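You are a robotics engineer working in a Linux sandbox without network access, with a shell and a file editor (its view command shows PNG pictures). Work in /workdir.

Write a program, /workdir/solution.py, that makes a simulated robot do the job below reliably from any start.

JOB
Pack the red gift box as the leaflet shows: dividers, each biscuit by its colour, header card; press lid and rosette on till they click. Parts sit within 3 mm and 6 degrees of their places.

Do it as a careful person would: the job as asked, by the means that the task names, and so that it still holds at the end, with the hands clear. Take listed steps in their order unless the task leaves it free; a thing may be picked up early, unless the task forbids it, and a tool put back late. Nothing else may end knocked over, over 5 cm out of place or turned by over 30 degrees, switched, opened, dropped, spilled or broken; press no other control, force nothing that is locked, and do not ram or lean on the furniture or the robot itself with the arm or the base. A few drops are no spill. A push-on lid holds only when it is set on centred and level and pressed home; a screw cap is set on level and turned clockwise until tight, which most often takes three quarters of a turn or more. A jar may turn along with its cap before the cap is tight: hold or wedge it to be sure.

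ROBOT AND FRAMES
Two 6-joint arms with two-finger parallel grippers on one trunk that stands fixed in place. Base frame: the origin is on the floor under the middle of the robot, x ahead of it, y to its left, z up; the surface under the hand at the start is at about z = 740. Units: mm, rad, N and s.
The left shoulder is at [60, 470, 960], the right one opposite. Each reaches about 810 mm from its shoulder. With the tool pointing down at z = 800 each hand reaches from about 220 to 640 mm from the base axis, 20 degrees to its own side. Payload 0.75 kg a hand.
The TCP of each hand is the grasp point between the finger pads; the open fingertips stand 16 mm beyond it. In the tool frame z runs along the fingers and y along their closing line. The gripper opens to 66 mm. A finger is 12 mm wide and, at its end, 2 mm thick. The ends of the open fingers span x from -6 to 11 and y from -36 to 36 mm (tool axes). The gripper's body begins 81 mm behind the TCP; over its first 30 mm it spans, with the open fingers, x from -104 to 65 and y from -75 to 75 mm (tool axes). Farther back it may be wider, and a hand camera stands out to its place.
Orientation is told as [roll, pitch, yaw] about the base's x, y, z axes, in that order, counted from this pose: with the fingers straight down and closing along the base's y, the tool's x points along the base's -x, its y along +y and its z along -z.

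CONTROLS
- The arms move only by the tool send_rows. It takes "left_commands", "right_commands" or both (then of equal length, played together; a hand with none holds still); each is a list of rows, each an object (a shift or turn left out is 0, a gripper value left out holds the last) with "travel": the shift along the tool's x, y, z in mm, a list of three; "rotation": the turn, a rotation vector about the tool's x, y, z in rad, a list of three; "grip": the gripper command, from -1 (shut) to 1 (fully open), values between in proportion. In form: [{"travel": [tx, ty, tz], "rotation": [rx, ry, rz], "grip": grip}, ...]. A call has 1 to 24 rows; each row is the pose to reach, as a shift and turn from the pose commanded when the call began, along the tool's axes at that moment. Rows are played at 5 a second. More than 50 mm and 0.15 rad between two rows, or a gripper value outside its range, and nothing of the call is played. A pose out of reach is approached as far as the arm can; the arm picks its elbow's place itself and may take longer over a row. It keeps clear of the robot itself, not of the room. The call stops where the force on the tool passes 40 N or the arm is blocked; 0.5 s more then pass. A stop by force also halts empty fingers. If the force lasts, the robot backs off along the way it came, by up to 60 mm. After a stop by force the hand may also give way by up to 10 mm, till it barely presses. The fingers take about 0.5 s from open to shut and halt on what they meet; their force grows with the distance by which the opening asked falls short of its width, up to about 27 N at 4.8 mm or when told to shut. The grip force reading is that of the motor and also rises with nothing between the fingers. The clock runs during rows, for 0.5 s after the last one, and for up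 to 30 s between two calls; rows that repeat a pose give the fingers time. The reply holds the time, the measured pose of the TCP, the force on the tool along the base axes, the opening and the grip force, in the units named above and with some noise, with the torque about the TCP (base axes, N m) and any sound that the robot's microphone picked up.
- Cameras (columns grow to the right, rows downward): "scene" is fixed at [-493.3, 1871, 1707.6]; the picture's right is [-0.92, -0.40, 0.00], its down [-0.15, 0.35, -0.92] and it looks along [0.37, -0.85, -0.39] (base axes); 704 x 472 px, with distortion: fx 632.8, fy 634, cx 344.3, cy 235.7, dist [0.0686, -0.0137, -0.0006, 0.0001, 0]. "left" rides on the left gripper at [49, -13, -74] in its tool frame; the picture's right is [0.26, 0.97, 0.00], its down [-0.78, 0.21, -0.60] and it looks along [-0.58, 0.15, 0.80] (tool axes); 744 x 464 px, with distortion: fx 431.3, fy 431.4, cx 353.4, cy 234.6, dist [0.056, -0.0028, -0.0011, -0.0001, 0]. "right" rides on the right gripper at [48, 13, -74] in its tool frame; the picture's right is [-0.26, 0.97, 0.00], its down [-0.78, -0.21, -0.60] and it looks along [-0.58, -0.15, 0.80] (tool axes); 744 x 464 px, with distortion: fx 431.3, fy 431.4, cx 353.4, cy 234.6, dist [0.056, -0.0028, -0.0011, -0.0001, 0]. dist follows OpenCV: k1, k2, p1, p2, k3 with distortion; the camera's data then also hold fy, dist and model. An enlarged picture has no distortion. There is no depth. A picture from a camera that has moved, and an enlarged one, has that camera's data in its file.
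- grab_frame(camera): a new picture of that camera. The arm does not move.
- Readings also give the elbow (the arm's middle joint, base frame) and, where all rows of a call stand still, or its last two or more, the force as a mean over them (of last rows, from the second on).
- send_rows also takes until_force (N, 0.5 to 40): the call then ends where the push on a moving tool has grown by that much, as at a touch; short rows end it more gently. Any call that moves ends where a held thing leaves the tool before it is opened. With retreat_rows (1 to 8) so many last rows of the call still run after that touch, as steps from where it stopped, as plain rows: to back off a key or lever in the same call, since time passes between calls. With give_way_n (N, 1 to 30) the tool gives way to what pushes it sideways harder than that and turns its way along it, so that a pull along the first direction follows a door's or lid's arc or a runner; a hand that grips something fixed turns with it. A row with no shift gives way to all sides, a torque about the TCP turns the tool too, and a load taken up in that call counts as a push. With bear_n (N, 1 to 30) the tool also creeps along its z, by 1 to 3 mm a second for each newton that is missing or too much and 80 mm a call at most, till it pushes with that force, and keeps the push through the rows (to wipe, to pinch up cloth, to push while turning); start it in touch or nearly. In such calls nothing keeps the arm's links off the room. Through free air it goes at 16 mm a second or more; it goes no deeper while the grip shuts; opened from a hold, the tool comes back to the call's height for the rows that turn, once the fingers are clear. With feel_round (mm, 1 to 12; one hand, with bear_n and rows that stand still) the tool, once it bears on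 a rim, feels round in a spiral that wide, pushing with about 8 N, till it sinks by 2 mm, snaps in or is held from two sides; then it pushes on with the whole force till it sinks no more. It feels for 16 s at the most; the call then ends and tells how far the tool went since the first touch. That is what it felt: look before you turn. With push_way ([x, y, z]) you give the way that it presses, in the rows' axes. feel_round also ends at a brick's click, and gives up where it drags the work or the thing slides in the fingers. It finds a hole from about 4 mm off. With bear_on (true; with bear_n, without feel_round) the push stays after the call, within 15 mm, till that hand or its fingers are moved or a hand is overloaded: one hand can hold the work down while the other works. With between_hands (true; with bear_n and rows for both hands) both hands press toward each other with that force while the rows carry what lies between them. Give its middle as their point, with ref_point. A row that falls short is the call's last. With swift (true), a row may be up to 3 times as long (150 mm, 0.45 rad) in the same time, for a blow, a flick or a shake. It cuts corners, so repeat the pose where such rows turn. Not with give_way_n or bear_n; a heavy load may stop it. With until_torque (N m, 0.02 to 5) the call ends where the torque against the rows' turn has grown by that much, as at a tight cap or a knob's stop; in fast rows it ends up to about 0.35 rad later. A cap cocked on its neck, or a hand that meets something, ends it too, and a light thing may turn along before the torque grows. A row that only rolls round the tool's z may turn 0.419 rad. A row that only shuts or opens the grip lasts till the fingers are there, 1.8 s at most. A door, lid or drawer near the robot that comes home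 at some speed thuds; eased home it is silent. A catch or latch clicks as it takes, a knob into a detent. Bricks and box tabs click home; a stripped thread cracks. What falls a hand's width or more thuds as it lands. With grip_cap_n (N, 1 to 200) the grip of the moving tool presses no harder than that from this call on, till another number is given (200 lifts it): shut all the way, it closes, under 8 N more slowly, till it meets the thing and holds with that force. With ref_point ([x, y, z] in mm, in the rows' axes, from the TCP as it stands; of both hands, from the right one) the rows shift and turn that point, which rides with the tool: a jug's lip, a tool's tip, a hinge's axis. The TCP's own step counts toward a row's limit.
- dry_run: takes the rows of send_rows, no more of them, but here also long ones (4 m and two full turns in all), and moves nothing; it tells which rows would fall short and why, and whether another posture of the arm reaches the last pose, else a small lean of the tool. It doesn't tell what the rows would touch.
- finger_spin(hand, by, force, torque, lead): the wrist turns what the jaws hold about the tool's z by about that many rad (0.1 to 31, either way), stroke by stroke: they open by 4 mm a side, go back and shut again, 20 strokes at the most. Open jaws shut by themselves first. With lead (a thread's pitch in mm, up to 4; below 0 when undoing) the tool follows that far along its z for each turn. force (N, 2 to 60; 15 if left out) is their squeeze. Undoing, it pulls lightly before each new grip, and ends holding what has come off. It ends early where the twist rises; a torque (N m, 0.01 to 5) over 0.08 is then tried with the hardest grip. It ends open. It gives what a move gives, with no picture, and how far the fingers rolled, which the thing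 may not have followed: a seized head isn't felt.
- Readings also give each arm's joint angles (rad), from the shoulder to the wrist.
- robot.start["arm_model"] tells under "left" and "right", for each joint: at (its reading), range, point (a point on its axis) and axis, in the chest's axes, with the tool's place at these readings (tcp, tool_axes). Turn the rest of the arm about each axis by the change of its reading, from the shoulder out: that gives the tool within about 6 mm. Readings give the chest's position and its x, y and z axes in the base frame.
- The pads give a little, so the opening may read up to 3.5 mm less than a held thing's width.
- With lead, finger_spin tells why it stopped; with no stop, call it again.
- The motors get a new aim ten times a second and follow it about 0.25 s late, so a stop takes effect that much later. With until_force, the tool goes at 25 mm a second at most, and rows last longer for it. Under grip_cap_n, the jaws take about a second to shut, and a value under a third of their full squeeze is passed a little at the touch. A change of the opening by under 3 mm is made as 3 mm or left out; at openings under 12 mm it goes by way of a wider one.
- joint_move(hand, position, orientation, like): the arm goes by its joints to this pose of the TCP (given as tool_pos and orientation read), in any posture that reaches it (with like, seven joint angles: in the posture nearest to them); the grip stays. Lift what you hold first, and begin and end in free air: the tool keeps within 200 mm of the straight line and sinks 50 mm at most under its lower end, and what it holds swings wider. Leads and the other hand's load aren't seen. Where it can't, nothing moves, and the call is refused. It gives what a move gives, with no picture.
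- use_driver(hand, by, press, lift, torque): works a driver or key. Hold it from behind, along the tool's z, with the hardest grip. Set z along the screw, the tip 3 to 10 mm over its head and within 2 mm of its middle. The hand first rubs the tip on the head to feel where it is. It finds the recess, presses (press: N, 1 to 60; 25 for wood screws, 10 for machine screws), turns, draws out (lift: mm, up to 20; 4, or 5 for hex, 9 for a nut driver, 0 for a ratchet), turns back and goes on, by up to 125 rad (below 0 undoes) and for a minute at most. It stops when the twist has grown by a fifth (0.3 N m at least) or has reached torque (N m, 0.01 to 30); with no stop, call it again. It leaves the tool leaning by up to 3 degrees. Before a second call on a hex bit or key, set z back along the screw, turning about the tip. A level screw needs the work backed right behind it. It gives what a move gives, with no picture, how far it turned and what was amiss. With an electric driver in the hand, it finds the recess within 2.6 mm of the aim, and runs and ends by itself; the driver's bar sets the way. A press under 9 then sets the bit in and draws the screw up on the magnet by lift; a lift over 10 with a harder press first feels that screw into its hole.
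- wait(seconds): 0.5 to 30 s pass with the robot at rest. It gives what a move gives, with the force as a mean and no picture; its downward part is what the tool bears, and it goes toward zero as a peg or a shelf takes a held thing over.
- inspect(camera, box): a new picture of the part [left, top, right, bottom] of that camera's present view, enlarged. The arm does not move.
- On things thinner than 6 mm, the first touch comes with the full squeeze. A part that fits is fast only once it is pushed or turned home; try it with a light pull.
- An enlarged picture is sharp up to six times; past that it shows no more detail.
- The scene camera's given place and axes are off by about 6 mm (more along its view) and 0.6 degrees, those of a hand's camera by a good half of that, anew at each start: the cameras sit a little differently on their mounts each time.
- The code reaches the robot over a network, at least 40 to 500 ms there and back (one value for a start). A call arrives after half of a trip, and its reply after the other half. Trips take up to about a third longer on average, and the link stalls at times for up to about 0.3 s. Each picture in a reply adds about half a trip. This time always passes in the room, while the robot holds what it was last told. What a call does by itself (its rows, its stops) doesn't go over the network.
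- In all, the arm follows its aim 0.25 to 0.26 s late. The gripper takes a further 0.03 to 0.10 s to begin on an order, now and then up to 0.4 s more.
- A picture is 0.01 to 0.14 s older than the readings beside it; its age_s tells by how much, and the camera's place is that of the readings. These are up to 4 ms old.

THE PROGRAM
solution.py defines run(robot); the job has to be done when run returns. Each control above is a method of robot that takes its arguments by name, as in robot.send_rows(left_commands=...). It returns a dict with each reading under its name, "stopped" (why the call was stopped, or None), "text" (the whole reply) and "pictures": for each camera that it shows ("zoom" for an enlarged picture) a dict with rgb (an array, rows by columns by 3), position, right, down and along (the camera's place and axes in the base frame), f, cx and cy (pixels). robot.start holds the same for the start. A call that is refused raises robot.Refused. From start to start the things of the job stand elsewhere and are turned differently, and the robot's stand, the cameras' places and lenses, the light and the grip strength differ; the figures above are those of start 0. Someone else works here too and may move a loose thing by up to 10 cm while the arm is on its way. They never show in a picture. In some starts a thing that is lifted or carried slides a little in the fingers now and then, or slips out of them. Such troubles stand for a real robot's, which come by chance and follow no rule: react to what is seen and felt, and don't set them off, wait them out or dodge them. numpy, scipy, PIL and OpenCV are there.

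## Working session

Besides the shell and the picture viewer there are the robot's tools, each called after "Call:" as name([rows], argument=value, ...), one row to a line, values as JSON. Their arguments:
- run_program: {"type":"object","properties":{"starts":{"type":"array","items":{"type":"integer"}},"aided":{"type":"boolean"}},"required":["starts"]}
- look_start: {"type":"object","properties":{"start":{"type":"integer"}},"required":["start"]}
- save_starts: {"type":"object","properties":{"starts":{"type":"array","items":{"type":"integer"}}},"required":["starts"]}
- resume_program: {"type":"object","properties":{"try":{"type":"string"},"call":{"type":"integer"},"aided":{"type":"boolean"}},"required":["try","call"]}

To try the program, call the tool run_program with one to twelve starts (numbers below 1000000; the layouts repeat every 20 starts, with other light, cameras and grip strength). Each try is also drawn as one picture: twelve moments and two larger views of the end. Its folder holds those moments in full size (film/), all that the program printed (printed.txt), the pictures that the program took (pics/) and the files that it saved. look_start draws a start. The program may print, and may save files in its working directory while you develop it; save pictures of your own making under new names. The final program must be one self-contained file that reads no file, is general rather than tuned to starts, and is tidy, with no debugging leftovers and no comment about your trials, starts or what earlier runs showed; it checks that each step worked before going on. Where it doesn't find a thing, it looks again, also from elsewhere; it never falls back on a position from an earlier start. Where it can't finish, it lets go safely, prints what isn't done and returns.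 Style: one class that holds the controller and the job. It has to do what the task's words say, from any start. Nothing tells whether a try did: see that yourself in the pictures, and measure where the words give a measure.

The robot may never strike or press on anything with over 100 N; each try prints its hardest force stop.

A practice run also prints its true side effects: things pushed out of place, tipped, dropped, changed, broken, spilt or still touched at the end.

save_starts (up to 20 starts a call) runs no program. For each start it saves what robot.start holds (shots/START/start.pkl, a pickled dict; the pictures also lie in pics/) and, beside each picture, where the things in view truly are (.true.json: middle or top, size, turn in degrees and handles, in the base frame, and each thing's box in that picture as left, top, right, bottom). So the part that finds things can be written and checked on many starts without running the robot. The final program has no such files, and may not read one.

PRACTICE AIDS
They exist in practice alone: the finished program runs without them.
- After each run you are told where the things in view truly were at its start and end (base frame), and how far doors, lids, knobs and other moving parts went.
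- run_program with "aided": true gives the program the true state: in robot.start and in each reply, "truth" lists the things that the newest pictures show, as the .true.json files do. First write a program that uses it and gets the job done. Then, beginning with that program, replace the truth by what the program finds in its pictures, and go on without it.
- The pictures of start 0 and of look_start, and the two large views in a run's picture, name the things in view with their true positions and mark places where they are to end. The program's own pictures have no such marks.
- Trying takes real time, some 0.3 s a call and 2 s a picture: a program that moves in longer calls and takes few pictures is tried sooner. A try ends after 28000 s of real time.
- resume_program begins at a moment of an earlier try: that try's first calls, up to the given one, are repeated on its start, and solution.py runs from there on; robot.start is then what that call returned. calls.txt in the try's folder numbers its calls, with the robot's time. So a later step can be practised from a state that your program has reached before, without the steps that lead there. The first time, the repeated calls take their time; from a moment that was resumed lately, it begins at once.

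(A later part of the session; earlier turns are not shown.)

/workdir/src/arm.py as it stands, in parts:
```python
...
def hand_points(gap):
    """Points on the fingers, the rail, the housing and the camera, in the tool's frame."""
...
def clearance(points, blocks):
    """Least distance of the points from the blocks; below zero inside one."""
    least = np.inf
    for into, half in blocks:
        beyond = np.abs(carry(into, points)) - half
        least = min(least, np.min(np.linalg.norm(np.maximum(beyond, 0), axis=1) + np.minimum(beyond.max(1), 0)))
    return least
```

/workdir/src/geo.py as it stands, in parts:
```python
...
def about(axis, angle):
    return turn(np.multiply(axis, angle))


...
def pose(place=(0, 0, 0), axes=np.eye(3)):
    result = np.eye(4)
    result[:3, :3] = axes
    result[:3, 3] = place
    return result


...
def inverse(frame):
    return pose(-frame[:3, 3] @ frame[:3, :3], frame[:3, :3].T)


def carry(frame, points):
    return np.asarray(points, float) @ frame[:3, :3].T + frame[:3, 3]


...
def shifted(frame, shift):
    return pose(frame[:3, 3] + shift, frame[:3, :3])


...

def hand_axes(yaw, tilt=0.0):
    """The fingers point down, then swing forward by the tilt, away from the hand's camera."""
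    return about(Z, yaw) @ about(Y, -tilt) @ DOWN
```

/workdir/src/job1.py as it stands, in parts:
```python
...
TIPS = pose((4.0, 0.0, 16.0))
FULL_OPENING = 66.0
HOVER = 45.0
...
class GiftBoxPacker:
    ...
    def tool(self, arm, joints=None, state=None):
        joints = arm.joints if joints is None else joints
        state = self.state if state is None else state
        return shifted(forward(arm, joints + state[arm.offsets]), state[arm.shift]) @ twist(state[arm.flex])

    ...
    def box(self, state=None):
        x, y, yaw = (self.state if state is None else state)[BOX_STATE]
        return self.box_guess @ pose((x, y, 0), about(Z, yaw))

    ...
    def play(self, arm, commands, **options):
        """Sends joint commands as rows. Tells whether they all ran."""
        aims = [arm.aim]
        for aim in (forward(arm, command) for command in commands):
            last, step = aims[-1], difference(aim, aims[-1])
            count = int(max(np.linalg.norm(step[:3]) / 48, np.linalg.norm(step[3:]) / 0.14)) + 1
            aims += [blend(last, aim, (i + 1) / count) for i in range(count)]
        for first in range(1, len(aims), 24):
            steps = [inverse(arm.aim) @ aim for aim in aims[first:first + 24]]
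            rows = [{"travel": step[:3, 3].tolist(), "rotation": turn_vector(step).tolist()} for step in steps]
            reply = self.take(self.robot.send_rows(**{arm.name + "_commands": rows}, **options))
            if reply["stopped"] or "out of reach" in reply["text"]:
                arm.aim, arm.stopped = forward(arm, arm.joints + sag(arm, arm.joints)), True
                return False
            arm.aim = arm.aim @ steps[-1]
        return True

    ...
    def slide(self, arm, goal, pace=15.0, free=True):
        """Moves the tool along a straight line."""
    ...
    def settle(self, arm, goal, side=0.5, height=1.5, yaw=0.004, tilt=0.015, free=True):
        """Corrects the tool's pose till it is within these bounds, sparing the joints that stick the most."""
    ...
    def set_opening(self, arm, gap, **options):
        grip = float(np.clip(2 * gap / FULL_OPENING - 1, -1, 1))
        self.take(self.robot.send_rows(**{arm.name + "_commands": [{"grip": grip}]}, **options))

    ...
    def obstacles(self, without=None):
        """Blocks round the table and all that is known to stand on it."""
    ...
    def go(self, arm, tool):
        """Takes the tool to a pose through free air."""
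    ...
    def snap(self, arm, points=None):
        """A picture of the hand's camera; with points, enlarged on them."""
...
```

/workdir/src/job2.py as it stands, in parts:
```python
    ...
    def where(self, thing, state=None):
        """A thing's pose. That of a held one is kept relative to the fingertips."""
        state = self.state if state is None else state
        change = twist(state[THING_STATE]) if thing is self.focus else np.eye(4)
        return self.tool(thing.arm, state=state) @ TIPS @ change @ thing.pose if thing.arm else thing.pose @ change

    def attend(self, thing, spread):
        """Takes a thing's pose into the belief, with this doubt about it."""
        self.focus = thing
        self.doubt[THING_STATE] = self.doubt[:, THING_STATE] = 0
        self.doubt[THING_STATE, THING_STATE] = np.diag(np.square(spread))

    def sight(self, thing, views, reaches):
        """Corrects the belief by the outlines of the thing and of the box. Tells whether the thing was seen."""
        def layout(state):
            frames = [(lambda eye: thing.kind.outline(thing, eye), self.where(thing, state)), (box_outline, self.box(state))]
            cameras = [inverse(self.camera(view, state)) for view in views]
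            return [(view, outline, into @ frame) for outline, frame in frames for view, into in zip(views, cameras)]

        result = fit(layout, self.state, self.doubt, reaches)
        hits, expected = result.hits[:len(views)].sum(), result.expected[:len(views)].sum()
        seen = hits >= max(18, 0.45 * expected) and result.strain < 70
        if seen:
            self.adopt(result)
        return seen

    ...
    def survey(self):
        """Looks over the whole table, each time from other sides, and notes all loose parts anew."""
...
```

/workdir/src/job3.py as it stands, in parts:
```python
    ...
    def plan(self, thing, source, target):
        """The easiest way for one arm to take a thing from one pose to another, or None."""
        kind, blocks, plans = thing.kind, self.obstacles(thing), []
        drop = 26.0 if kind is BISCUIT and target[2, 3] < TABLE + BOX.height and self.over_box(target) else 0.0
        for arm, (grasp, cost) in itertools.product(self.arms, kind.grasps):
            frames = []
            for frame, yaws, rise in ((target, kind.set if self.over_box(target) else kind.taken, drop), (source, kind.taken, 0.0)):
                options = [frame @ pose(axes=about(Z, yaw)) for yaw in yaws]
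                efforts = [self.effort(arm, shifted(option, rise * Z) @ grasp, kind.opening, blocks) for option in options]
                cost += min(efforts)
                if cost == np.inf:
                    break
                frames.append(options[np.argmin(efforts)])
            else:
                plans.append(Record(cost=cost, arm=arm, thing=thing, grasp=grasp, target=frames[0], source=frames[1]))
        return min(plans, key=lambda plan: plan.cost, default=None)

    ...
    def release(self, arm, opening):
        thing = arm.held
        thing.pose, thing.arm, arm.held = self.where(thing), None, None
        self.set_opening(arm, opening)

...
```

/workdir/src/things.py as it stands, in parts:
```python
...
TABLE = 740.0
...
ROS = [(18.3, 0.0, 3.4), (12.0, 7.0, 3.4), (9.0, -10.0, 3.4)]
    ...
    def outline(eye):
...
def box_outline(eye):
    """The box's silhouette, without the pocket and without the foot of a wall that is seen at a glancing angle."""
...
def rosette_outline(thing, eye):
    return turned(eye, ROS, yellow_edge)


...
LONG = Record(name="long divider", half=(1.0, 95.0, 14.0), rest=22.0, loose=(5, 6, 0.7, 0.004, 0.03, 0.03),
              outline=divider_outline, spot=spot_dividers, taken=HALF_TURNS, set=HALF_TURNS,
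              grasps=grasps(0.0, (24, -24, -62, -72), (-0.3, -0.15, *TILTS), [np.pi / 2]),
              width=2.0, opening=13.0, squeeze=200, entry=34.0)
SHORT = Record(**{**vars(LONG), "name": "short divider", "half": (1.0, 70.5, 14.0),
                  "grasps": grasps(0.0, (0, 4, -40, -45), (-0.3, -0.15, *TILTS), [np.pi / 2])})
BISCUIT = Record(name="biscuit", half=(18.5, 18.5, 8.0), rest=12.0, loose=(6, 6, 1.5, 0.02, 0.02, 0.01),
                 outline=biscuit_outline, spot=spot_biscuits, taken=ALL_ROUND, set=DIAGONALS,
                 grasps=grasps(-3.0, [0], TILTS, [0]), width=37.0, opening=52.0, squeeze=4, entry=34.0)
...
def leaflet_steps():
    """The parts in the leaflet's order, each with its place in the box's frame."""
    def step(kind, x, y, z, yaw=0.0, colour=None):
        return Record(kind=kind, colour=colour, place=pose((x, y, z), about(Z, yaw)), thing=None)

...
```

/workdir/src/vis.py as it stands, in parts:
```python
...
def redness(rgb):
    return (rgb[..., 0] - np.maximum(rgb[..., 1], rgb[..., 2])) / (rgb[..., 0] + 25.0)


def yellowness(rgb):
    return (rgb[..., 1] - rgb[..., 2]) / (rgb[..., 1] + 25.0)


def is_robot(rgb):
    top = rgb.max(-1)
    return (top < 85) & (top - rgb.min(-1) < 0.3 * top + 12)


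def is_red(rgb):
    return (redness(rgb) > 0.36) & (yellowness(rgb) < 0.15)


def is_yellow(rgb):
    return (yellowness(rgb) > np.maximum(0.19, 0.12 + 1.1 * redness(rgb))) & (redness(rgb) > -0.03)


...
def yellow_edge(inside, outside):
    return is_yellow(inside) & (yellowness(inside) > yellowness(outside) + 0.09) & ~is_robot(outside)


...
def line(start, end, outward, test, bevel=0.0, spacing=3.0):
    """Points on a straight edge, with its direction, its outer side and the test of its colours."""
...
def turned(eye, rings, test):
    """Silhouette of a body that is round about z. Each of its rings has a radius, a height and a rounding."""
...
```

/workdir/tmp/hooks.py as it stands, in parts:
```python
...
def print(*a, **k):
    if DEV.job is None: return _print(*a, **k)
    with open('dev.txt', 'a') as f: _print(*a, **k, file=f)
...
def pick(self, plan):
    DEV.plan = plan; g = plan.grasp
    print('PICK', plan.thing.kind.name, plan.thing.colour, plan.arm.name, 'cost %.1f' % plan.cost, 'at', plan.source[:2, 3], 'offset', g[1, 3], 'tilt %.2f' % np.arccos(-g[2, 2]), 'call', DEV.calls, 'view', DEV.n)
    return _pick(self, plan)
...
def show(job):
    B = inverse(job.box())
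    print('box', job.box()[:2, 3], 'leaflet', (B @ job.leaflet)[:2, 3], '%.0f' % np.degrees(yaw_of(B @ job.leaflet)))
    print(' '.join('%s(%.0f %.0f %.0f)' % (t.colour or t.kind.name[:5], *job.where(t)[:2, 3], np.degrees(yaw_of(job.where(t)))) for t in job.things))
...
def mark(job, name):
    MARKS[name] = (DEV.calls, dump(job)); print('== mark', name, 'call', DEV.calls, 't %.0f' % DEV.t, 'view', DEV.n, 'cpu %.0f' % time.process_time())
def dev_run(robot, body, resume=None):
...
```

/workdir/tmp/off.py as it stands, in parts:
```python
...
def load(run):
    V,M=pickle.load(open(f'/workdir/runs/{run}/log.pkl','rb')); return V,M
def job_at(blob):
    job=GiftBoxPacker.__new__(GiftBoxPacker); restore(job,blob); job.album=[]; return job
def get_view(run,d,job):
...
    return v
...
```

```bash
cd /workdir; cat tmp/hooks.py tmp/exp4.py tmp/build.py tmp/off.py tmp/mg.py; ls runs/013_start3; tail -30 runs/013_start3/calls.txt | cut -c1-400
```

```text
# ======== development hooks
import io, pickle, time, traceback, os, sys
np.set_printoptions(precision=2, suppress=True, linewidth=200)
DEV = Record(n=0, calls=0, views=[], job=None, t=0.0, truth=None, quiet=False)
_print = print
def print(*a, **k):
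    if DEV.job is None: return _print(*a, **k)
    with open('dev.txt', 'a') as f: _print(*a, **k, file=f)
def draw(view, res=None):
    im = np.clip(view.rgb, 0, 255).astype(np.uint8)[:, :, ::-1].copy()
    for i, (v, outline, placed) in enumerate(res.items if res else []):
        if v is not view: continue
        for e in outline(inverse(placed)[:3, 3]):
            for p in project(v, carry(placed, e.points)):
                if abs(p).max() < 3000: cv2.circle(im, tuple(int(a) for a in p * 8), 6, (255, 255, 0), -1, cv2.LINE_AA, 3)
        for p, e in zip(res.matches[i].pixels, res.errors[i]):
            cv2.circle(im, tuple(int(a) for a in p * 8), 9, (0, 255, 0) if abs(e) < 1.2 else (255, 0, 255), -1, cv2.LINE_AA, 3)
    return im[::-1, ::-1]
_fit = fit
def fit(*a, **k):
    r = _fit(*a, **k)
    vs = []
    for v, _, _ in r.items:
        if not any(v is w for w in vs): vs.append(v)
    f = sys._getframe(1); who = f.f_code.co_name + '<' + f.f_back.f_code.co_name
    if DEV.job is not None:
        for v in vs: cv2.imwrite('fit_%03d.jpg' % v.n, draw(v, r), [1, 85])
    if not DEV.quiet: print('   fit', who, [getattr(v, 'n', -1) for v in vs], 'hits', r.hits, 'of', r.expected, 'strain %.1f' % r.strain)
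    return r
class Spy:
    def __init__(s, robot): s._r = robot; s.start = robot.start; s.Refused = robot.Refused
    def __getattr__(s, name):
        def call(**k):
            r = getattr(s._r, name)(**k); DEV.calls += 1; DEV.t = r.get('t', DEV.t)
            if r.get('truth'): DEV.truth = r['truth']
            DEV.last = r
            if r.get('stopped') or any(w in r['text'].lower() for w in ('sound', 'click', 'thud', 'short', 'hear')): print('   call', DEV.calls, name, 'stopped:', r.get('stopped'), '|', ' '.join(l for l in r['text'].splitlines() if not l.startswith(('left_', 'right_', 'chest', 't:')))[:300])
            return r
        return call
_snap = GiftBoxPacker.snap
def snap(self, arm, *a, **k):
    v = _snap(self, arm, *a, **k); v.n = DEV.n; DEV.n += 1
    if DEV.job is not None:
        cv2.imwrite('view_%03d.png' % v.n, np.clip(v.rgb / arm.balance, 0, 255).round().astype(np.uint8)[:, :, ::-1])
        DEV.views.append(dict(n=v.n, arm=arm.name, joints=v.joints, gap=v.gap, focal=v.focal, centre=v.centre, balance=arm.balance, camera=v.camera,
                              call=DEV.calls, who=sys._getframe(1).f_code.co_name, truth=DEV.truth, state=dump(self)))
    return v
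GiftBoxPacker.snap = snap
def wrap(name, after):
    f = getattr(GiftBoxPacker, name, None)
    if f is None: return
    def g(self, *a, **k):
        c = DEV.calls; r = f(self, *a, **k)
        if DEV.job is not None: after(self, r, DEV.calls - c, *a, **k)
        return r
    setattr(GiftBoxPacker, name, g)
def six(d): return '[%.1f %.1f %.1f | %.1f %.1f %.1f]' % (*d[:3], *np.degrees(d[3:]))
def force(arm): return np.round(DEV.last.get(arm.name + '_ft_force', [0, 0, 0]), 0)
wrap('settle', lambda s, r, n, arm, goal, *a, **k: print('   settle', n, r, six(difference(s.tool(arm), goal))))
wrap('slide', lambda s, r, n, arm, goal, *a, **k: print('   slide', r, six(difference(s.tool(arm), goal)), force(arm), 'gap %.1f' % arm.gap, 'call', DEV.calls))
wrap('sight', lambda s, r, n, t, *a, **k: print('   sight', r, t.kind.name, 'in box', six(six_of(inverse(s.box()) @ s.where(t))), 'in hand ' + six(difference(t.pose, inverse(DEV.plan.grasp))) if t.arm and hasattr(DEV, 'plan') else ''))
_pick = GiftBoxPacker.pick
def pick(self, plan):
    DEV.plan = plan; g = plan.grasp
    print('PICK', plan.thing.kind.name, plan.thing.colour, plan.arm.name, 'cost %.1f' % plan.cost, 'at', plan.source[:2, 3], 'offset', g[1, 3], 'tilt %.2f' % np.arccos(-g[2, 2]), 'call', DEV.calls, 'view', DEV.n)
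    return _pick(self, plan)
GiftBoxPacker.pick = pick
def show(job):
    B = inverse(job.box())
    print('box', job.box()[:2, 3], 'leaflet', (B @ job.leaflet)[:2, 3], '%.0f' % np.degrees(yaw_of(B @ job.leaflet)))
    print(' '.join('%s(%.0f %.0f %.0f)' % (t.colour or t.kind.name[:5], *job.where(t)[:2, 3], np.degrees(yaw_of(job.where(t)))) for t in job.things))
def dump(job):
    d = {k: v for k, v in vars(job).items() if k not in ('robot', 'album')}
    lens = [(a.lens.rgb, a.lens.free) for a in job.arms]
    for a in job.arms: a.lens.rgb = a.lens.free = None
    try:
        f = io.BytesIO(); p = pickle.Pickler(f); p.persistent_id = lambda o: o.name if any(o is k for k in KINDS) else None
        p.dump(d); return f.getvalue()
    finally:
        for a, l in zip(job.arms, lens): a.lens.rgb, a.lens.free = l
def restore(job, blob):
    u = pickle.Unpickler(io.BytesIO(blob)); u.persistent_load = lambda n: [k for k in KINDS if k.name == n][0]
    vars(job).update(u.load()); job.album = []
    if not hasattr(job, 'steps'): job.steps = leaflet_steps()
    for a in job.arms: a.lens.rgb = np.zeros((464, 744, 3), np.uint8)
MARKS = {}
def mark(job, name):
    MARKS[name] = (DEV.calls, dump(job)); print('== mark', name, 'call', DEV.calls, 't %.0f' % DEV.t, 'view', DEV.n, 'cpu %.0f' % time.process_time())
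def dev_run(robot, body, resume=None):
    if resume:
        job = GiftBoxPacker.__new__(GiftBoxPacker); job.robot = Spy(robot)
        DEV.calls, blob = pickle.load(open('/workdir/runs/%s/log.pkl' % resume[0], 'rb'))[1][resume[1]]; restore(job, blob); DEV.job = job
    else: job = DEV.job = GiftBoxPacker(Spy(robot))
    try: body(job)
    except Exception as e: print(traceback.format_exc()[-1500:]); _print('EXC', repr(e)[:150])
    pickle.dump((DEV.views, MARKS), open('log.pkl', 'wb'))
    print('calls', DEV.calls, 'views', DEV.n, 'cpu %.0f' % time.process_time())
def body(job):
    for t in job.things: t.pose[2,3]=TABLE+t.kind.rest
    for i,step in enumerate(job.steps[:4]):
        plans=[job.plan(t,t.pose,job.box()@step.place) for t in job.things if t.kind is step.kind and not t.packed]
        plan=min((p for p in plans if p),key=lambda p:p.cost)
        job.pick(plan); job.insert(plan.arm,inverse(job.box())@plan.target if 0 else step.place@pose(axes=about(Z,yaw_of(inverse(job.box()@step.place)@plan.target)//np.pi*0+np.pi*round(yaw_of(inverse(job.box()@step.place)@plan.target)/np.pi))))
        mark(job,'step%d'%i)
def run(robot): dev_run(robot,body,('011_start3','surveyed'))
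import sys,glob
parts=['geo','vis','things','arm']+sorted(f[13:-3] for f in glob.glob('/workdir/src/job*.py'))
s=''.join(open(f'/workdir/src/{p}.py').read() for p in parts)
if len(sys.argv)>1:
    s+=open('/workdir/tmp/hooks.py').read()
    for f in sys.argv[1:]:
        s+='\n'+(open(f).read() if f.endswith('.py') else f)+'\n'
compile(s,'solution.py','exec')
open('/workdir/solution.py','w').write(s)
print(len(s.splitlines()),'lines')
# offline helpers: load a dev run
import subprocess,glob,json
_p=['geo','vis','things','arm']+sorted(f[13:-3] for f in glob.glob('/workdir/src/job*.py'))
exec(compile(''.join(open(f'/workdir/src/{p}.py').read() for p in _p)+open('/workdir/tmp/hooks.py').read(),'lib','exec'))
_d=open('/workdir/tmp/dev.py').read()
exec(_d[_d.index('def sheet'):_d.index('def views_of')]); exec(_d[_d.index('def ortho'):_d.index('def box_model')])
def load(run):
    V,M=pickle.load(open(f'/workdir/runs/{run}/log.pkl','rb')); return V,M
def job_at(blob):
    job=GiftBoxPacker.__new__(GiftBoxPacker); restore(job,blob); job.album=[]; return job
def get_view(run,d,job):
    rgb=cv2.imread(f'/workdir/runs/{run}/view_%03d.png'%d['n'])[:,:,::-1].astype(np.float32)*np.float32(d['balance']); rgb=np.minimum(rgb,np.float32(255*min(d['balance'])))
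    v=Record(rgb=rgb,free=free_of_robot(rgb),focal=d['focal'],centre=d['centre'],arm=getattr(job,d['arm']),joints=d['joints'],gap=d['gap'],n=d['n'],camera=d['camera'])
    return v
def move_to(job,v):
    r={}
    for a in job.arms:
        T=forward(a,v.joints if a is v.arm else a.joints); r[a.name+'_tool_pos']=T[:3,3]; r[a.name+'_orientation']=Rotation.from_matrix(T[:3,:3]@DOWN).as_euler('xyz'); r[a.name+'_finger_gap']=v.gap if a is v.arm else a.gap
    job.take(r); v.camera=job.camera(v)
def album(run,first=4):
    V,M=load(run); job=job_at(V[4]['state']); out=[]; seen={'left':0,'right':0}; q=DEV.quiet; DEV.quiet=True
    for d in V[4:]:
        v=get_view(run,d,job); move_to(job,v)
        if d['n']==4: job.box_guess=spot_box([v])[0]
        seen[d['arm']]+=job.sight_box(v,(25,16,10,6,3,1.5,1) if seen[d['arm']]<3 else (12,8,4,2,1)); v.camera=job.camera(v); out.append(v)
    st=job.state.copy()
    for a in job.arms: st[a.flex]=0
    for v in out: v.camera=job.camera(v,st)
    DEV.quiet=q
    return job,[v for v in out if v.n>=first],V
def up(im): return np.clip(im,0,255).astype(np.uint8).transpose(1,0,2)[::-1,::-1,::-1].copy()
import sys,cv2,numpy as np,os
# mg.py cols width rundir n1 n2 ... (fit overlay if there is one; prefix v for the plain view)
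cols,w,run=int(sys.argv[1]),int(sys.argv[2]),sys.argv[3]; o=[]
for a in sys.argv[4:]:
    plain=a[0]=='v'; a=a.lstrip('v'); r=[int(x) for x in a.split('-')]
    for n in range(r[0],r[-1]+1):
        f='runs/%s/fit_%03d.jpg'%(run,n)
        if os.path.exists(f) and not plain: im=cv2.imread(f)
        else:
            im=cv2.imread('runs/%s/view_%03d.png'%(run,n))
            if im is None: continue
            im=im[::-1,::-1]
        im=cv2.resize(im,(w,int(w*.62)),interpolation=cv2.INTER_AREA); cv2.putText(im,str(n),(4,16),0,0.55,(255,128,0),2); o.append(im)
while len(o)%cols: o.append(o[0]*0)
cv2.imwrite('tmp/a.jpg',np.vstack([np.hstack(o[i:i+cols]) for i in range(0,len(o),cols)]),[1,88])
calls.txt
dev.txt
film
film.png
fit_000.jpg
fit_001.jpg
fit_002.jpg
fit_003.jpg
fit_004.jpg
fit_005.jpg
fit_006.jpg
fit_007.jpg
fit_008.jpg
fit_009.jpg
fit_010.jpg
log.pkl
pics
printed.txt
solution.py
view_000.png
view_001.png
view_002.png
view_003.png
view_004.png
view_005.png
view_006.png
view_007.png
view_008.png
view_009.png
view_010.png
89 161.6 s send_rows
90 162.6 s send_rows
91 165.0 s send_rows
92 169.3 s send_rows
93 173.9 s send_rows
94 178.5 s send_rows
95 178.6 s inspect
96 180.4 s send_rows
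97 181.8 s send_rows
98 181.9 s inspect
99 185.6 s send_rows
100 185.8 s inspect
101 187.3 s send_rows
102 189.7 s send_rows
103 189.8 s inspect
104 191.7 s send_rows
105 195.7 s send_rows
106 195.8 s inspect
107 197.1 s send_rows
108 198.9 s send_rows
109 200.4 s send_rows
110 201.8 s send_rows
111 203.2 s send_rows
112 204.8 s send_rows
113 206.9 s send_rows
114 208.3 s send_rows
115 209.8 s send_rows
116 211.2 s send_rows
117 212.2 s send_rows
118 214.6 s send_rows
```

```bash
cd /workdir; cat runs/013_start3/dev.txt | cut -c1-220; cat runs/013_start3/printed.txt | head; python tmp/mg.py 2 744 013_start3 0-3
```

```text
PICK long divider None right cost 1.0 at [ 365.75 -347.75] offset 24.0 tilt 0.00 call 59 view 0
   fit sight<g [0] hits [25 23] of [34 30] strain 5.6
   sight True long divider in box [-76.1 -252.5 21.9 | -0.0 -3.5 -0.0] 
   slide True [-0.2 -1.2 -1.3 | -0.1 0.1 -0.2] [ 3.  1. -2.] gap 13.5 call 64
   settle 1 True [-0.4 -0.4 -1.4 | -0.1 0.1 -0.2]
   slide True [0.4 -0.1 0.1 | -0.1 -0.1 0.1] [1. 1. 0.] gap 13.5 call 66
   settle 0 True [0.4 -0.1 0.1 | -0.1 -0.1 0.1]
   slide True [-1.1 -0.4 -0.8 | 0.0 0.2 -0.2] [ 6.  3. -1.] gap 1.1 call 68
   fit sight<g [1] hits [76 42] of [143 101] strain 6.8
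   sight True long divider in box [25.2 8.6 65.1 | 0.9 0.1 0.1] in hand [-7.3 -0.0 -0.2 | -0.5 -0.5 -0.0]
   slide True [-1.6 -0.7 -5.2 | -0.4 0.3 -0.1] [ 4.  5. -2.] gap 1.1 call 72
   settle 3 True [-0.4 0.1 0.4 | 0.2 0.1 -0.2]
   fit sight<g [2] hits [62 42] of [142  91] strain 1.6
   sight False long divider in box [23.3 0.2 54.9 | 0.2 0.1 -0.2] in hand [-7.3 -0.0 -0.2 | -0.5 -0.5 -0.0]
   settle 0 True [-0.4 0.1 0.4 | 0.2 0.1 -0.2]
   slide True [0.6 0.7 4.0 | 0.1 -0.1 -0.1] [-14. -12.  -0.] gap 1.1 call 77
   fit sight<g [3] hits [54 61] of [71 78] strain 5.9
   sight True long divider in box [24.6 0.7 23.3 | -0.5 0.2 -0.0] in hand [-7.3 -0.0 -0.8 | -0.7 -0.0 -0.1]
   slide True [-0.0 -0.5 -2.3 | -0.1 0.1 0.0] [-4. -3. -3.] gap 13.2 call 80
   fit sight<g [4] hits [68 69] of [88 91] strain 4.1
   sight True long divider in box [25.4 -0.1 18.5 | -0.1 0.1 -0.0] 
== mark step0 call 81 t 148 view 5 cpu 3
PICK long divider None right cost 0.8 at [ 396.5  -347.75] offset 24.0 tilt 0.00 call 81 view 5
   fit sight<g [5] hits [46 66] of [50 93] strain 2.8
   sight True long divider in box [-45.6 -241.8 22.1 | 0.0 -0.3 0.1] 
   slide True [-0.2 -0.2 0.5 | 0.0 0.1 0.1] [-4. -2. -0.] gap 13.2 call 86
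   settle 0 True [-0.2 -0.2 0.5 | 0.0 0.1 0.1]
   slide True [-1.0 0.1 0.2 | -0.1 0.1 0.2] [ 2.  1. -2.] gap 13.2 call 87
   settle 2 True [-0.5 -0.2 0.3 | 0.1 0.0 -0.0]
   slide True [0.2 -0.5 0.7 | -0.1 -0.1 -0.0] [-2. -2. -1.] gap 1.1 call 91
   fit sight<g [6] hits [69 53] of [145 123] strain 5.8
   sight True long divider in box [-24.8 -3.7 65.0 | 0.0 0.2 -0.2] in hand [3.3 0.2 -0.8 | -0.4 0.1 0.1]
   slide True [0.6 -0.2 0.3 | -0.0 -0.0 0.1] [-4. -5. -2.] gap 1.1 call 96
   settle 1 True [0.3 0.2 0.5 | -0.0 -0.0 0.1]
   fit sight<g [7] hits [59 51] of [145 121] strain 1.6
   sight False long divider in box [-23.5 0.2 55.0 | -0.0 -0.0 0.1] in hand [3.3 0.2 -0.8 | -0.4 0.1 0.1]
   settle 0 True [0.3 0.2 0.5 | -0.0 -0.0 0.1]
   slide True [0.2 0.3 0.6 | 0.1 -0.2 0.1] [ 8. 11.  0.] gap 1.1 call 99
   fit sight<g [8] hits [53 54] of [ 75 108] strain 4.1
   sight True long divider in box [-23.6 0.3 18.9 | -0.0 -0.2 0.1] in hand [3.3 0.2 -0.6 | -0.3 0.2 0.1]
   slide True [0.0 -0.7 -1.9 | -0.1 0.0 0.1] [ 2.  2. -1.] gap 13.2 call 102
   fit sight<g [9] hits [68 77] of [ 88 120] strain 3.0
   sight True long divider in box [-23.3 -0.0 18.8 | -0.2 0.1 -0.0] 
== mark step1 call 103 t 190 view 10 cpu 5
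PICK short divider None right cost 0.9 at [ 302.75 -348.5 ] offset 0.0 tilt 0.00 call 103 view 10
   fit sight<g [10] hits [35 24] of [46 35] strain 2.5
   sight True short divider in box [-141.4 -241.7 22.1 | 0.0 -0.3 0.6] 
   slide True [-2.7 -0.1 -1.4 | -0.2 0.3 -0.2] [ 1. -1. -4.] gap 13.2 call 108
   settle 4 True [0.1 0.4 -1.2 | 0.2 -0.4 0.1]
   slide True [0.2 -0.6 -1.2 | 0.1 -0.0 0.2] [-1.  0. -2.] gap 13.2 call 113
   settle 3 True [0.2 -0.2 0.6 | 0.2 -0.0 0.2]
   slide True [-7.3 -1.3 23.8 | 0.3 -0.5 0.1] [3. 1. 3.] gap 1.1 call 118
es=about(Z,yaw_of(inverse(job.box()@step.place)@plan.target)//np.pi*0+np.pi*round(yaw_of(inverse(job.box()@step.place)@plan.target)/np.pi))))
                    ~~~~~~~~~~^^^^^^^^^^^^^^^^^^^^^^^^^^^^^^^^^^^^^^^^^^^^^^^^^^^^^^^^^^^^^^^^^^^^^^^^^^^^^^^^^^^^^^^^^^^^^^^^^^^^^^^^^^^^^^^^^^^^^^^^^^^^^^^^^^^^^^^^^^^^^^^^^^^^^^^^^^^^^^^^^^^^^^^^^^^^^^^^^^^^^^^^^^^^^^
  File "solution.py", line 1243, in insert
    self.go(arm, goal(kind.entry + 10))
    ~~~~~~~^^^^^^^^^^^^^^^^^^^^^^^^^^^^
  File "solution.py", line 950, in go
    if not self.follow(arm, way, 25.0 if arm.held else 32.0):
           ~~~~~~~~~~~^^^^^^^^^^^^^^^^^^^^^^^^^^^^^^^^^^^^^^
  File "solution.py", line 832, in follow
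    if not self.play(arm, commands + [commands[-1]] * 2 + [goal + sag(arm, goal) + arm.lead.mean(0)]):
           ~~~~~~~~~^^^^^^^^^^^^^^^^^^^^^^^^^^^^^^^^^^^^^^^^^^^^^^^^^^^^^^^^^^^^^^^^^^^^^^^^^^^^^^^^^
  File "solution.py", line 808, in play
    reply = self.take(self.robot.send_rows(**{arm.name + "_commands": rows}, **options))
                      ~~~~~~~~~~~~~~~~~~~~^^^^^^^^^^^^^^^^^^^^^^^^^^^^^^^^^^^^^^^^^^^^^
  File "solution.py", line 1297, in call
    r = getattr(s._r, name)(**k); DEV.calls += 1; DEV.t = r.get('t', DEV.t)
           ~~~~~~~~~~~~^^
Refused: row 1 steps farther than a row can; nothing moved

calls 118 views 11 cpu 6
EXC Refused('row 1 steps farther than a row can; nothing moved')
```

View /workdir/tmp/a.jpg

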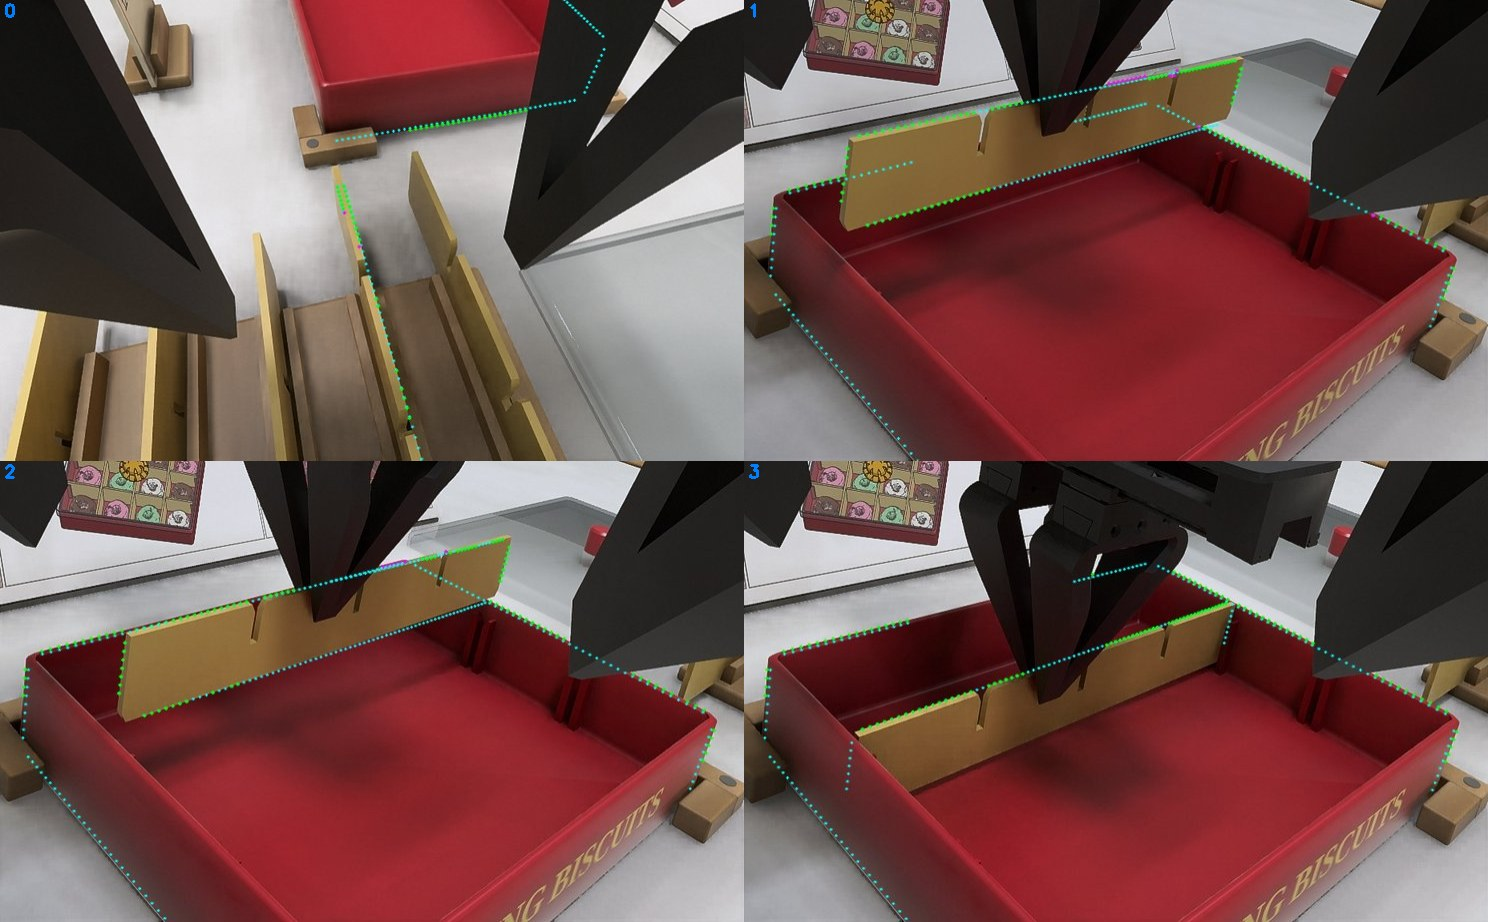

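```bash
cd /workdir; cat > tmp/t.py <<'E'
exec(open('/workdir/tmp/off.py').read())
run='013_start3'; V,M=load(run)
d=V[2]; job=job_at(d['state']); v=get_view(run,d,job)
im=v.rgb[::-1,::-1]
for x,y in ((150,240),(250,205),(300,188),(380,165),(470,135),(470,150),(300,205),(30,260),(25,260),(100,400),(90,410)):
    c=im[y,x]; print((x,y),c,'red %.2f yel %.2f'%(redness(c),yellowness(c)))
d=V[0]; job=job_at(d['state']); v=get_view(run,d,job)
im=v.rgb[::-1,::-1]
for x,y in ((340,190),(355,250),(380,330),(320,380),(430,350),(260,300),(270,350),(430,210),(490,350),(160,400),(50,400)):
    c=im[y,x]; print((x,y),c,'red %.2f yel %.2f'%(redness(c),yellowness(c)))
E
python tmp/t.py; python tmp/mg.py 2 744 013_start3 5 10 4 9
```

```text
(150, 240) [136.56 103.55  57.74] red 0.20 yel 0.36
(250, 205) [142.1  106.51  58.85] red 0.21 yel 0.36
(300, 188) [112.57  76.92  43.31] red 0.26 yel 0.33
(380, 165) [118.11  82.84  46.64] red 0.25 yel 0.34
(470, 135) [126.41  95.66  56.63] red 0.20 yel 0.32
(470, 150) [57.21 11.83 12.22] red 0.55 yel -0.01
(300, 205) [97.81 23.67 28.87] red 0.56 yel -0.11
(30, 260) [71.05 40.43 37.76] red 0.32 yel 0.04
(25, 260) [69.2  40.43 38.87] red 0.31 yel 0.02
(100, 400) [128.26 127.22 125.48] red 0.01 yel 0.01
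(90, 410) [147.64 145.96 147.69] red -0.00 yel -0.01
(340, 190) [196.79 167.7  100.91] red 0.13 yel 0.35
(355, 250) [202.49 174.53 115.02] red 0.12 yel 0.30
(380, 330) [193.94 165.75 103.08] red 0.13 yel 0.33
(320, 380) [132.14 111.15  95.49] red 0.13 yel 0.12
(430, 350) [95.07 76.05 58.59] red 0.16 yel 0.17
(260, 300) [219.61 195.   142.14] red 0.10 yel 0.24
(270, 350) [201.54 173.55 116.1 ] red 0.12 yel 0.29
(430, 210) [109.33  93.6   65.1 ] red 0.12 yel 0.24
(490, 350) [86.51 69.22 36.89] red 0.16 yel 0.34
(160, 400) [96.02 71.18 32.55] red 0.21 yel 0.40
(50, 400) [96.97 71.18 31.47] red 0.21 yel 0.41
```

View /workdir/tmp/a.jpg

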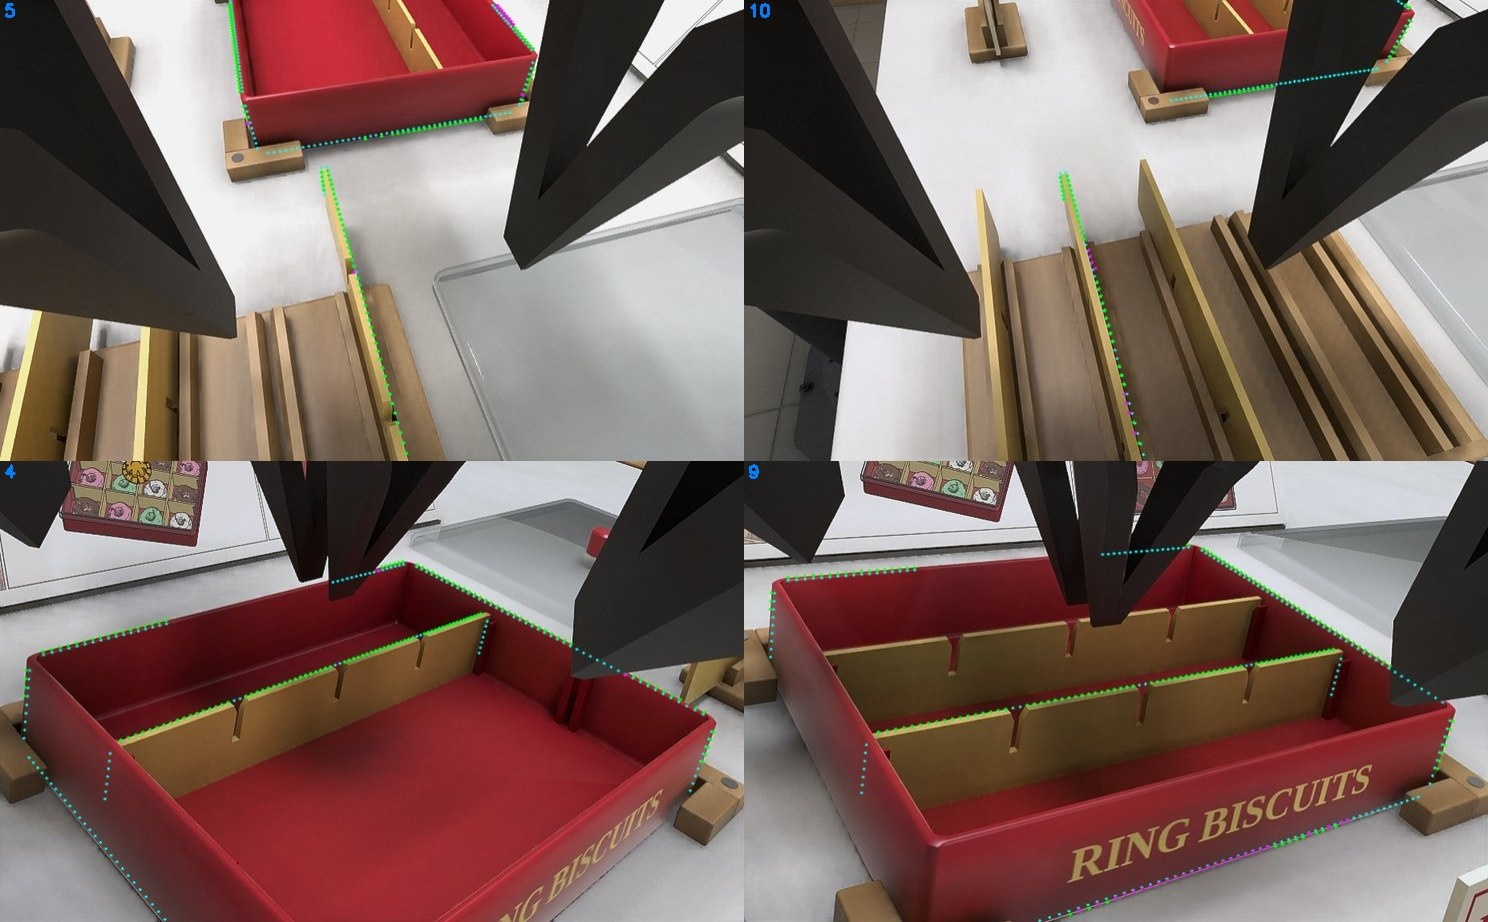

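```bash
cd /workdir; python - <<'E'
import re
def sub(f,a,b,n=1):
    s=open(f).read(); assert s.count(a)>=1,(f,a); open(f,'w').write(s.replace(a,b) if n==0 else s.replace(a,b,n))
sub('src/job1.py','''            steps = [inverse(arm.aim) @ aim for aim in aims[first:first + 24]]
''','''            batch = aims[first:first + 24]
            steps = [inverse(arm.aim) @ aim for aim in batch]
''')
sub('src/job1.py','arm.aim = arm.aim @ steps[-1]','arm.aim = batch[-1]')
sub('src/vis.py','''    return is_yellow(inside) & (yellowness(inside) > yellowness(outside) + 0.09) & ~is_robot(outside)''',
'''    """Near the box, yellow takes on some of its red."""
    tinted = (yellowness(inside) > 0.2) & is_red(outside)
    return (is_yellow(inside) | tinted) & (yellowness(inside) > yellowness(outside) + 0.09) & ~is_robot(outside)''')
sub('src/geo.py','\n\n\n\ndef hand_axes','\n\ndef hand_axes')
sub('src/things.py','ROS =','ROSETTE_RINGS =');sub('src/things.py','turned(eye, ROS,','turned(eye, ROSETTE_RINGS,')
sub('src/job2.py','''            frames = [(lambda eye: thing.kind.outline(thing, eye), self.where(thing, state)), (box_outline, self.box(state))]''',
'''            frames = [(lambda eye: thing.kind.outline(thing, eye), self.where(thing, state)), (self.box_edges, self.box(state))]''')
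sub('src/job2.py','''    def sight(self''','''    def box_edges(self, eye):
        """The outline of the box and the tops of the dividers that are in it."""
        edges = box_outline(eye)
        for step in self.steps:
            if step.done and step.kind in (LONG, SHORT):
                _, length, height = step.kind.half
                away = -np.sign(carry(inverse(step.place), eye)[0])
                ends = carry(step.place, [(away, end * (length - 6), height) for end in (1, -1)])
                edges.append(line(*ends, step.place[:3, :3] @ (away, 0, 1), yellow_edge, spacing=4.0))
        return edges

    def sight(self''')
sub('src/things.py','about(Z, yaw)), thing=None)','about(Z, yaw)), done=False)')
sub('src/job3.py','''plans.append(Record(cost=cost, arm=arm, thing=thing, grasp=grasp, target=frames[0], source=frames[1]))''',
'''place = inverse(self.box()) @ frames[0]
                plans.append(Record(cost=cost, arm=arm, thing=thing, grasp=grasp, source=frames[1], place=place))''')
s=open('src/job3.py').read()
s+='''
    def lower(self, arm, place):
        """Lets a biscuit down into its cell as far as the fingers have room, and lets it go."""
        thing, kind = arm.held, arm.held.kind

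        def goal(rise=0.0):
            return shifted(self.box() @ place @ inverse(TIPS @ thing.pose), rise * Z)

        self.go(arm, goal(kind.entry + 10))
        self.attend(thing, (3, 0.3, 2, 0.02, 0.08, 0.01))
        if not self.sight(thing, [self.snap(arm)], (8, 5, 3, 1.5, 0.8)):
            raise RuntimeError(f"the {kind.name} is not seen in the hand")
        opening = kind.width + 4
        fingers, blocks = hand_points(opening), self.obstacles()
        drop = next(rise for rise in range(40) if rise == 39 or clearance(carry(goal(rise), fingers), blocks) > 1.0)
        print('   drop', drop)
        self.slide(arm, goal(kind.entry - 3))
        self.settle(arm, goal(kind.entry - 3), 0.8, 3, 0.02, 0.03)
        self.slide(arm, goal(drop), 6.0)
        self.sight(thing, [self.snap(arm)], (2, 1, 0.7))
        self.settle(arm, goal(drop), 0.5, 1.5, 0.02, 0.03, free=False)
        self.release(arm, opening)
        self.slide(arm, shifted(self.tool(arm), HOVER * Z), 10.0)
        thing.pose = self.box() @ place
        self.attend(thing, (3, 3, 0.3, 0.01, 0.01, 0.01))
        self.set_opening(arm, FULL_OPENING, grip_cap_n=200)
        self.sight(thing, [self.snap(arm)], (6, 3, 1.5, 0.8))
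        thing.packed = True
'''
open('src/job3.py','w').write(s)
s=open('tmp/hooks.py').read()
s=s.replace("    if not hasattr(job, 'steps'): job.steps = leaflet_steps()\n","    if not hasattr(job, 'steps') or not hasattr(job.steps[0], 'done'): job.steps = leaflet_steps()\n")
s=s.replace("print(traceback.format_exc()[-1500:])","print(''.join('  %s:%d\\n' % (f.name, f.lineno) for f in traceback.extract_tb(e.__traceback__)), repr(e))")
open('tmp/hooks.py','w').write(s)
E
cat > tmp/exp5.py <<'E'
def body(job):
    for t in job.things: t.pose[2,3]=TABLE+t.kind.rest
    for i,step in enumerate(job.steps[:9]):
        if step.done: continue
        if i==4: job.survey(); show(job)
        plans=[job.plan(t,t.pose,job.box()@step.place) for t in job.things if t.kind is step.kind and t.colour==step.colour and not t.packed]
        plan=min((p for p in plans if p),key=lambda p:p.cost)
        job.pick(plan); (job.lower if step.kind is BISCUIT else job.insert)(plan.arm,plan.place); step.done=True
        mark(job,'step%d'%i)
def run(robot): dev_run(robot,body,('011_start3','surveyed'))
E
python tmp/build.py tmp/exp5.py
```

```text
1413 lines
```

Call:
resume_program(try="011_start3", call=59)

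```text
start 3: the program ran to its end; ended at 391 s after 154 calls; force stops 0; side effects: none; picture: runs/014_start3/film.png
truly, at the start (base frame, mm): long divider middle [364.0, -350.0, 762.0], turned -90.0 degrees; long divider middle [396.0, -350.0, 762.0], turned -90.0 degrees; short divider middle [268.0, -350.0, 762.0], turned -90.0 degrees; short divider middle [300.0, -350.0, 762.0], turned -90.0 degrees; short divider middle [332.0, -350.0, 762.0], turned -90.0 degrees; iced biscuit middle [381.0, 205.0, 752.0], turned -128.0 degrees; iced biscuit middle [339.0, 63.0, 752.0], turned -33.0 degrees; iced biscuit middle [326.0, 128.0, 752.0], turned -16.0 degrees; iced biscuit middle [303.0, 262.0, 752.0], turned 45.0 degrees; iced biscuit middle [394.0, 142.0, 752.0], turned 37.0 degrees; iced biscuit middle [369.0, 270.0, 752.0], turned 174.0 degrees; iced biscuit middle [316.0, 193.0, 752.0], turned -35.0 degrees; iced biscuit middle [457.0, 152.0, 752.0], turned -82.0 degrees; iced biscuit middle [448.0, 216.0, 752.0], turned 138.0 degrees; iced biscuit middle [403.0, 72.0, 752.0], turned -102.0 degrees; iced biscuit middle [469.0, 84.0, 752.0], turned -110.0 degrees
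truly, at the end (base frame, mm): long divider middle [468.0, -105.0, 758.0], turned -90.0 degrees; long divider middle [422.0, -105.0, 758.0], turned -88.0 degrees; short divider middle [445.0, -149.0, 783.0], turned -178.0 degrees; short divider middle [444.0, -57.0, 758.0], turned 180.0 degrees; short divider middle [444.0, -105.0, 770.0], turned 180.0 degrees; iced biscuit middle [381.0, 205.0, 752.0], turned -128.0 degrees; iced biscuit middle [339.0, 63.0, 752.0], turned -33.0 degrees; iced biscuit middle [326.0, 128.0, 752.0], turned -16.0 degrees; iced biscuit middle [303.0, 262.0, 752.0], turned 45.0 degrees; iced biscuit middle [394.0, 142.0, 752.0], turned 37.0 degrees; iced biscuit middle [369.0, 270.0, 752.0], turned 174.0 degrees; iced biscuit middle [316.0, 193.0, 752.0], turned -35.0 degrees; iced biscuit middle [457.0, 152.0, 752.0], turned -82.0 degrees; iced biscuit middle [448.0, 216.0, 752.0], turned 138.0 degrees; iced biscuit middle [403.0, 72.0, 752.0], turned -102.0 degrees; iced biscuit middle [469.0, 84.0, 752.0], turned -110.0 degrees
EXC ValueError('min() iterable argument is empty')
```

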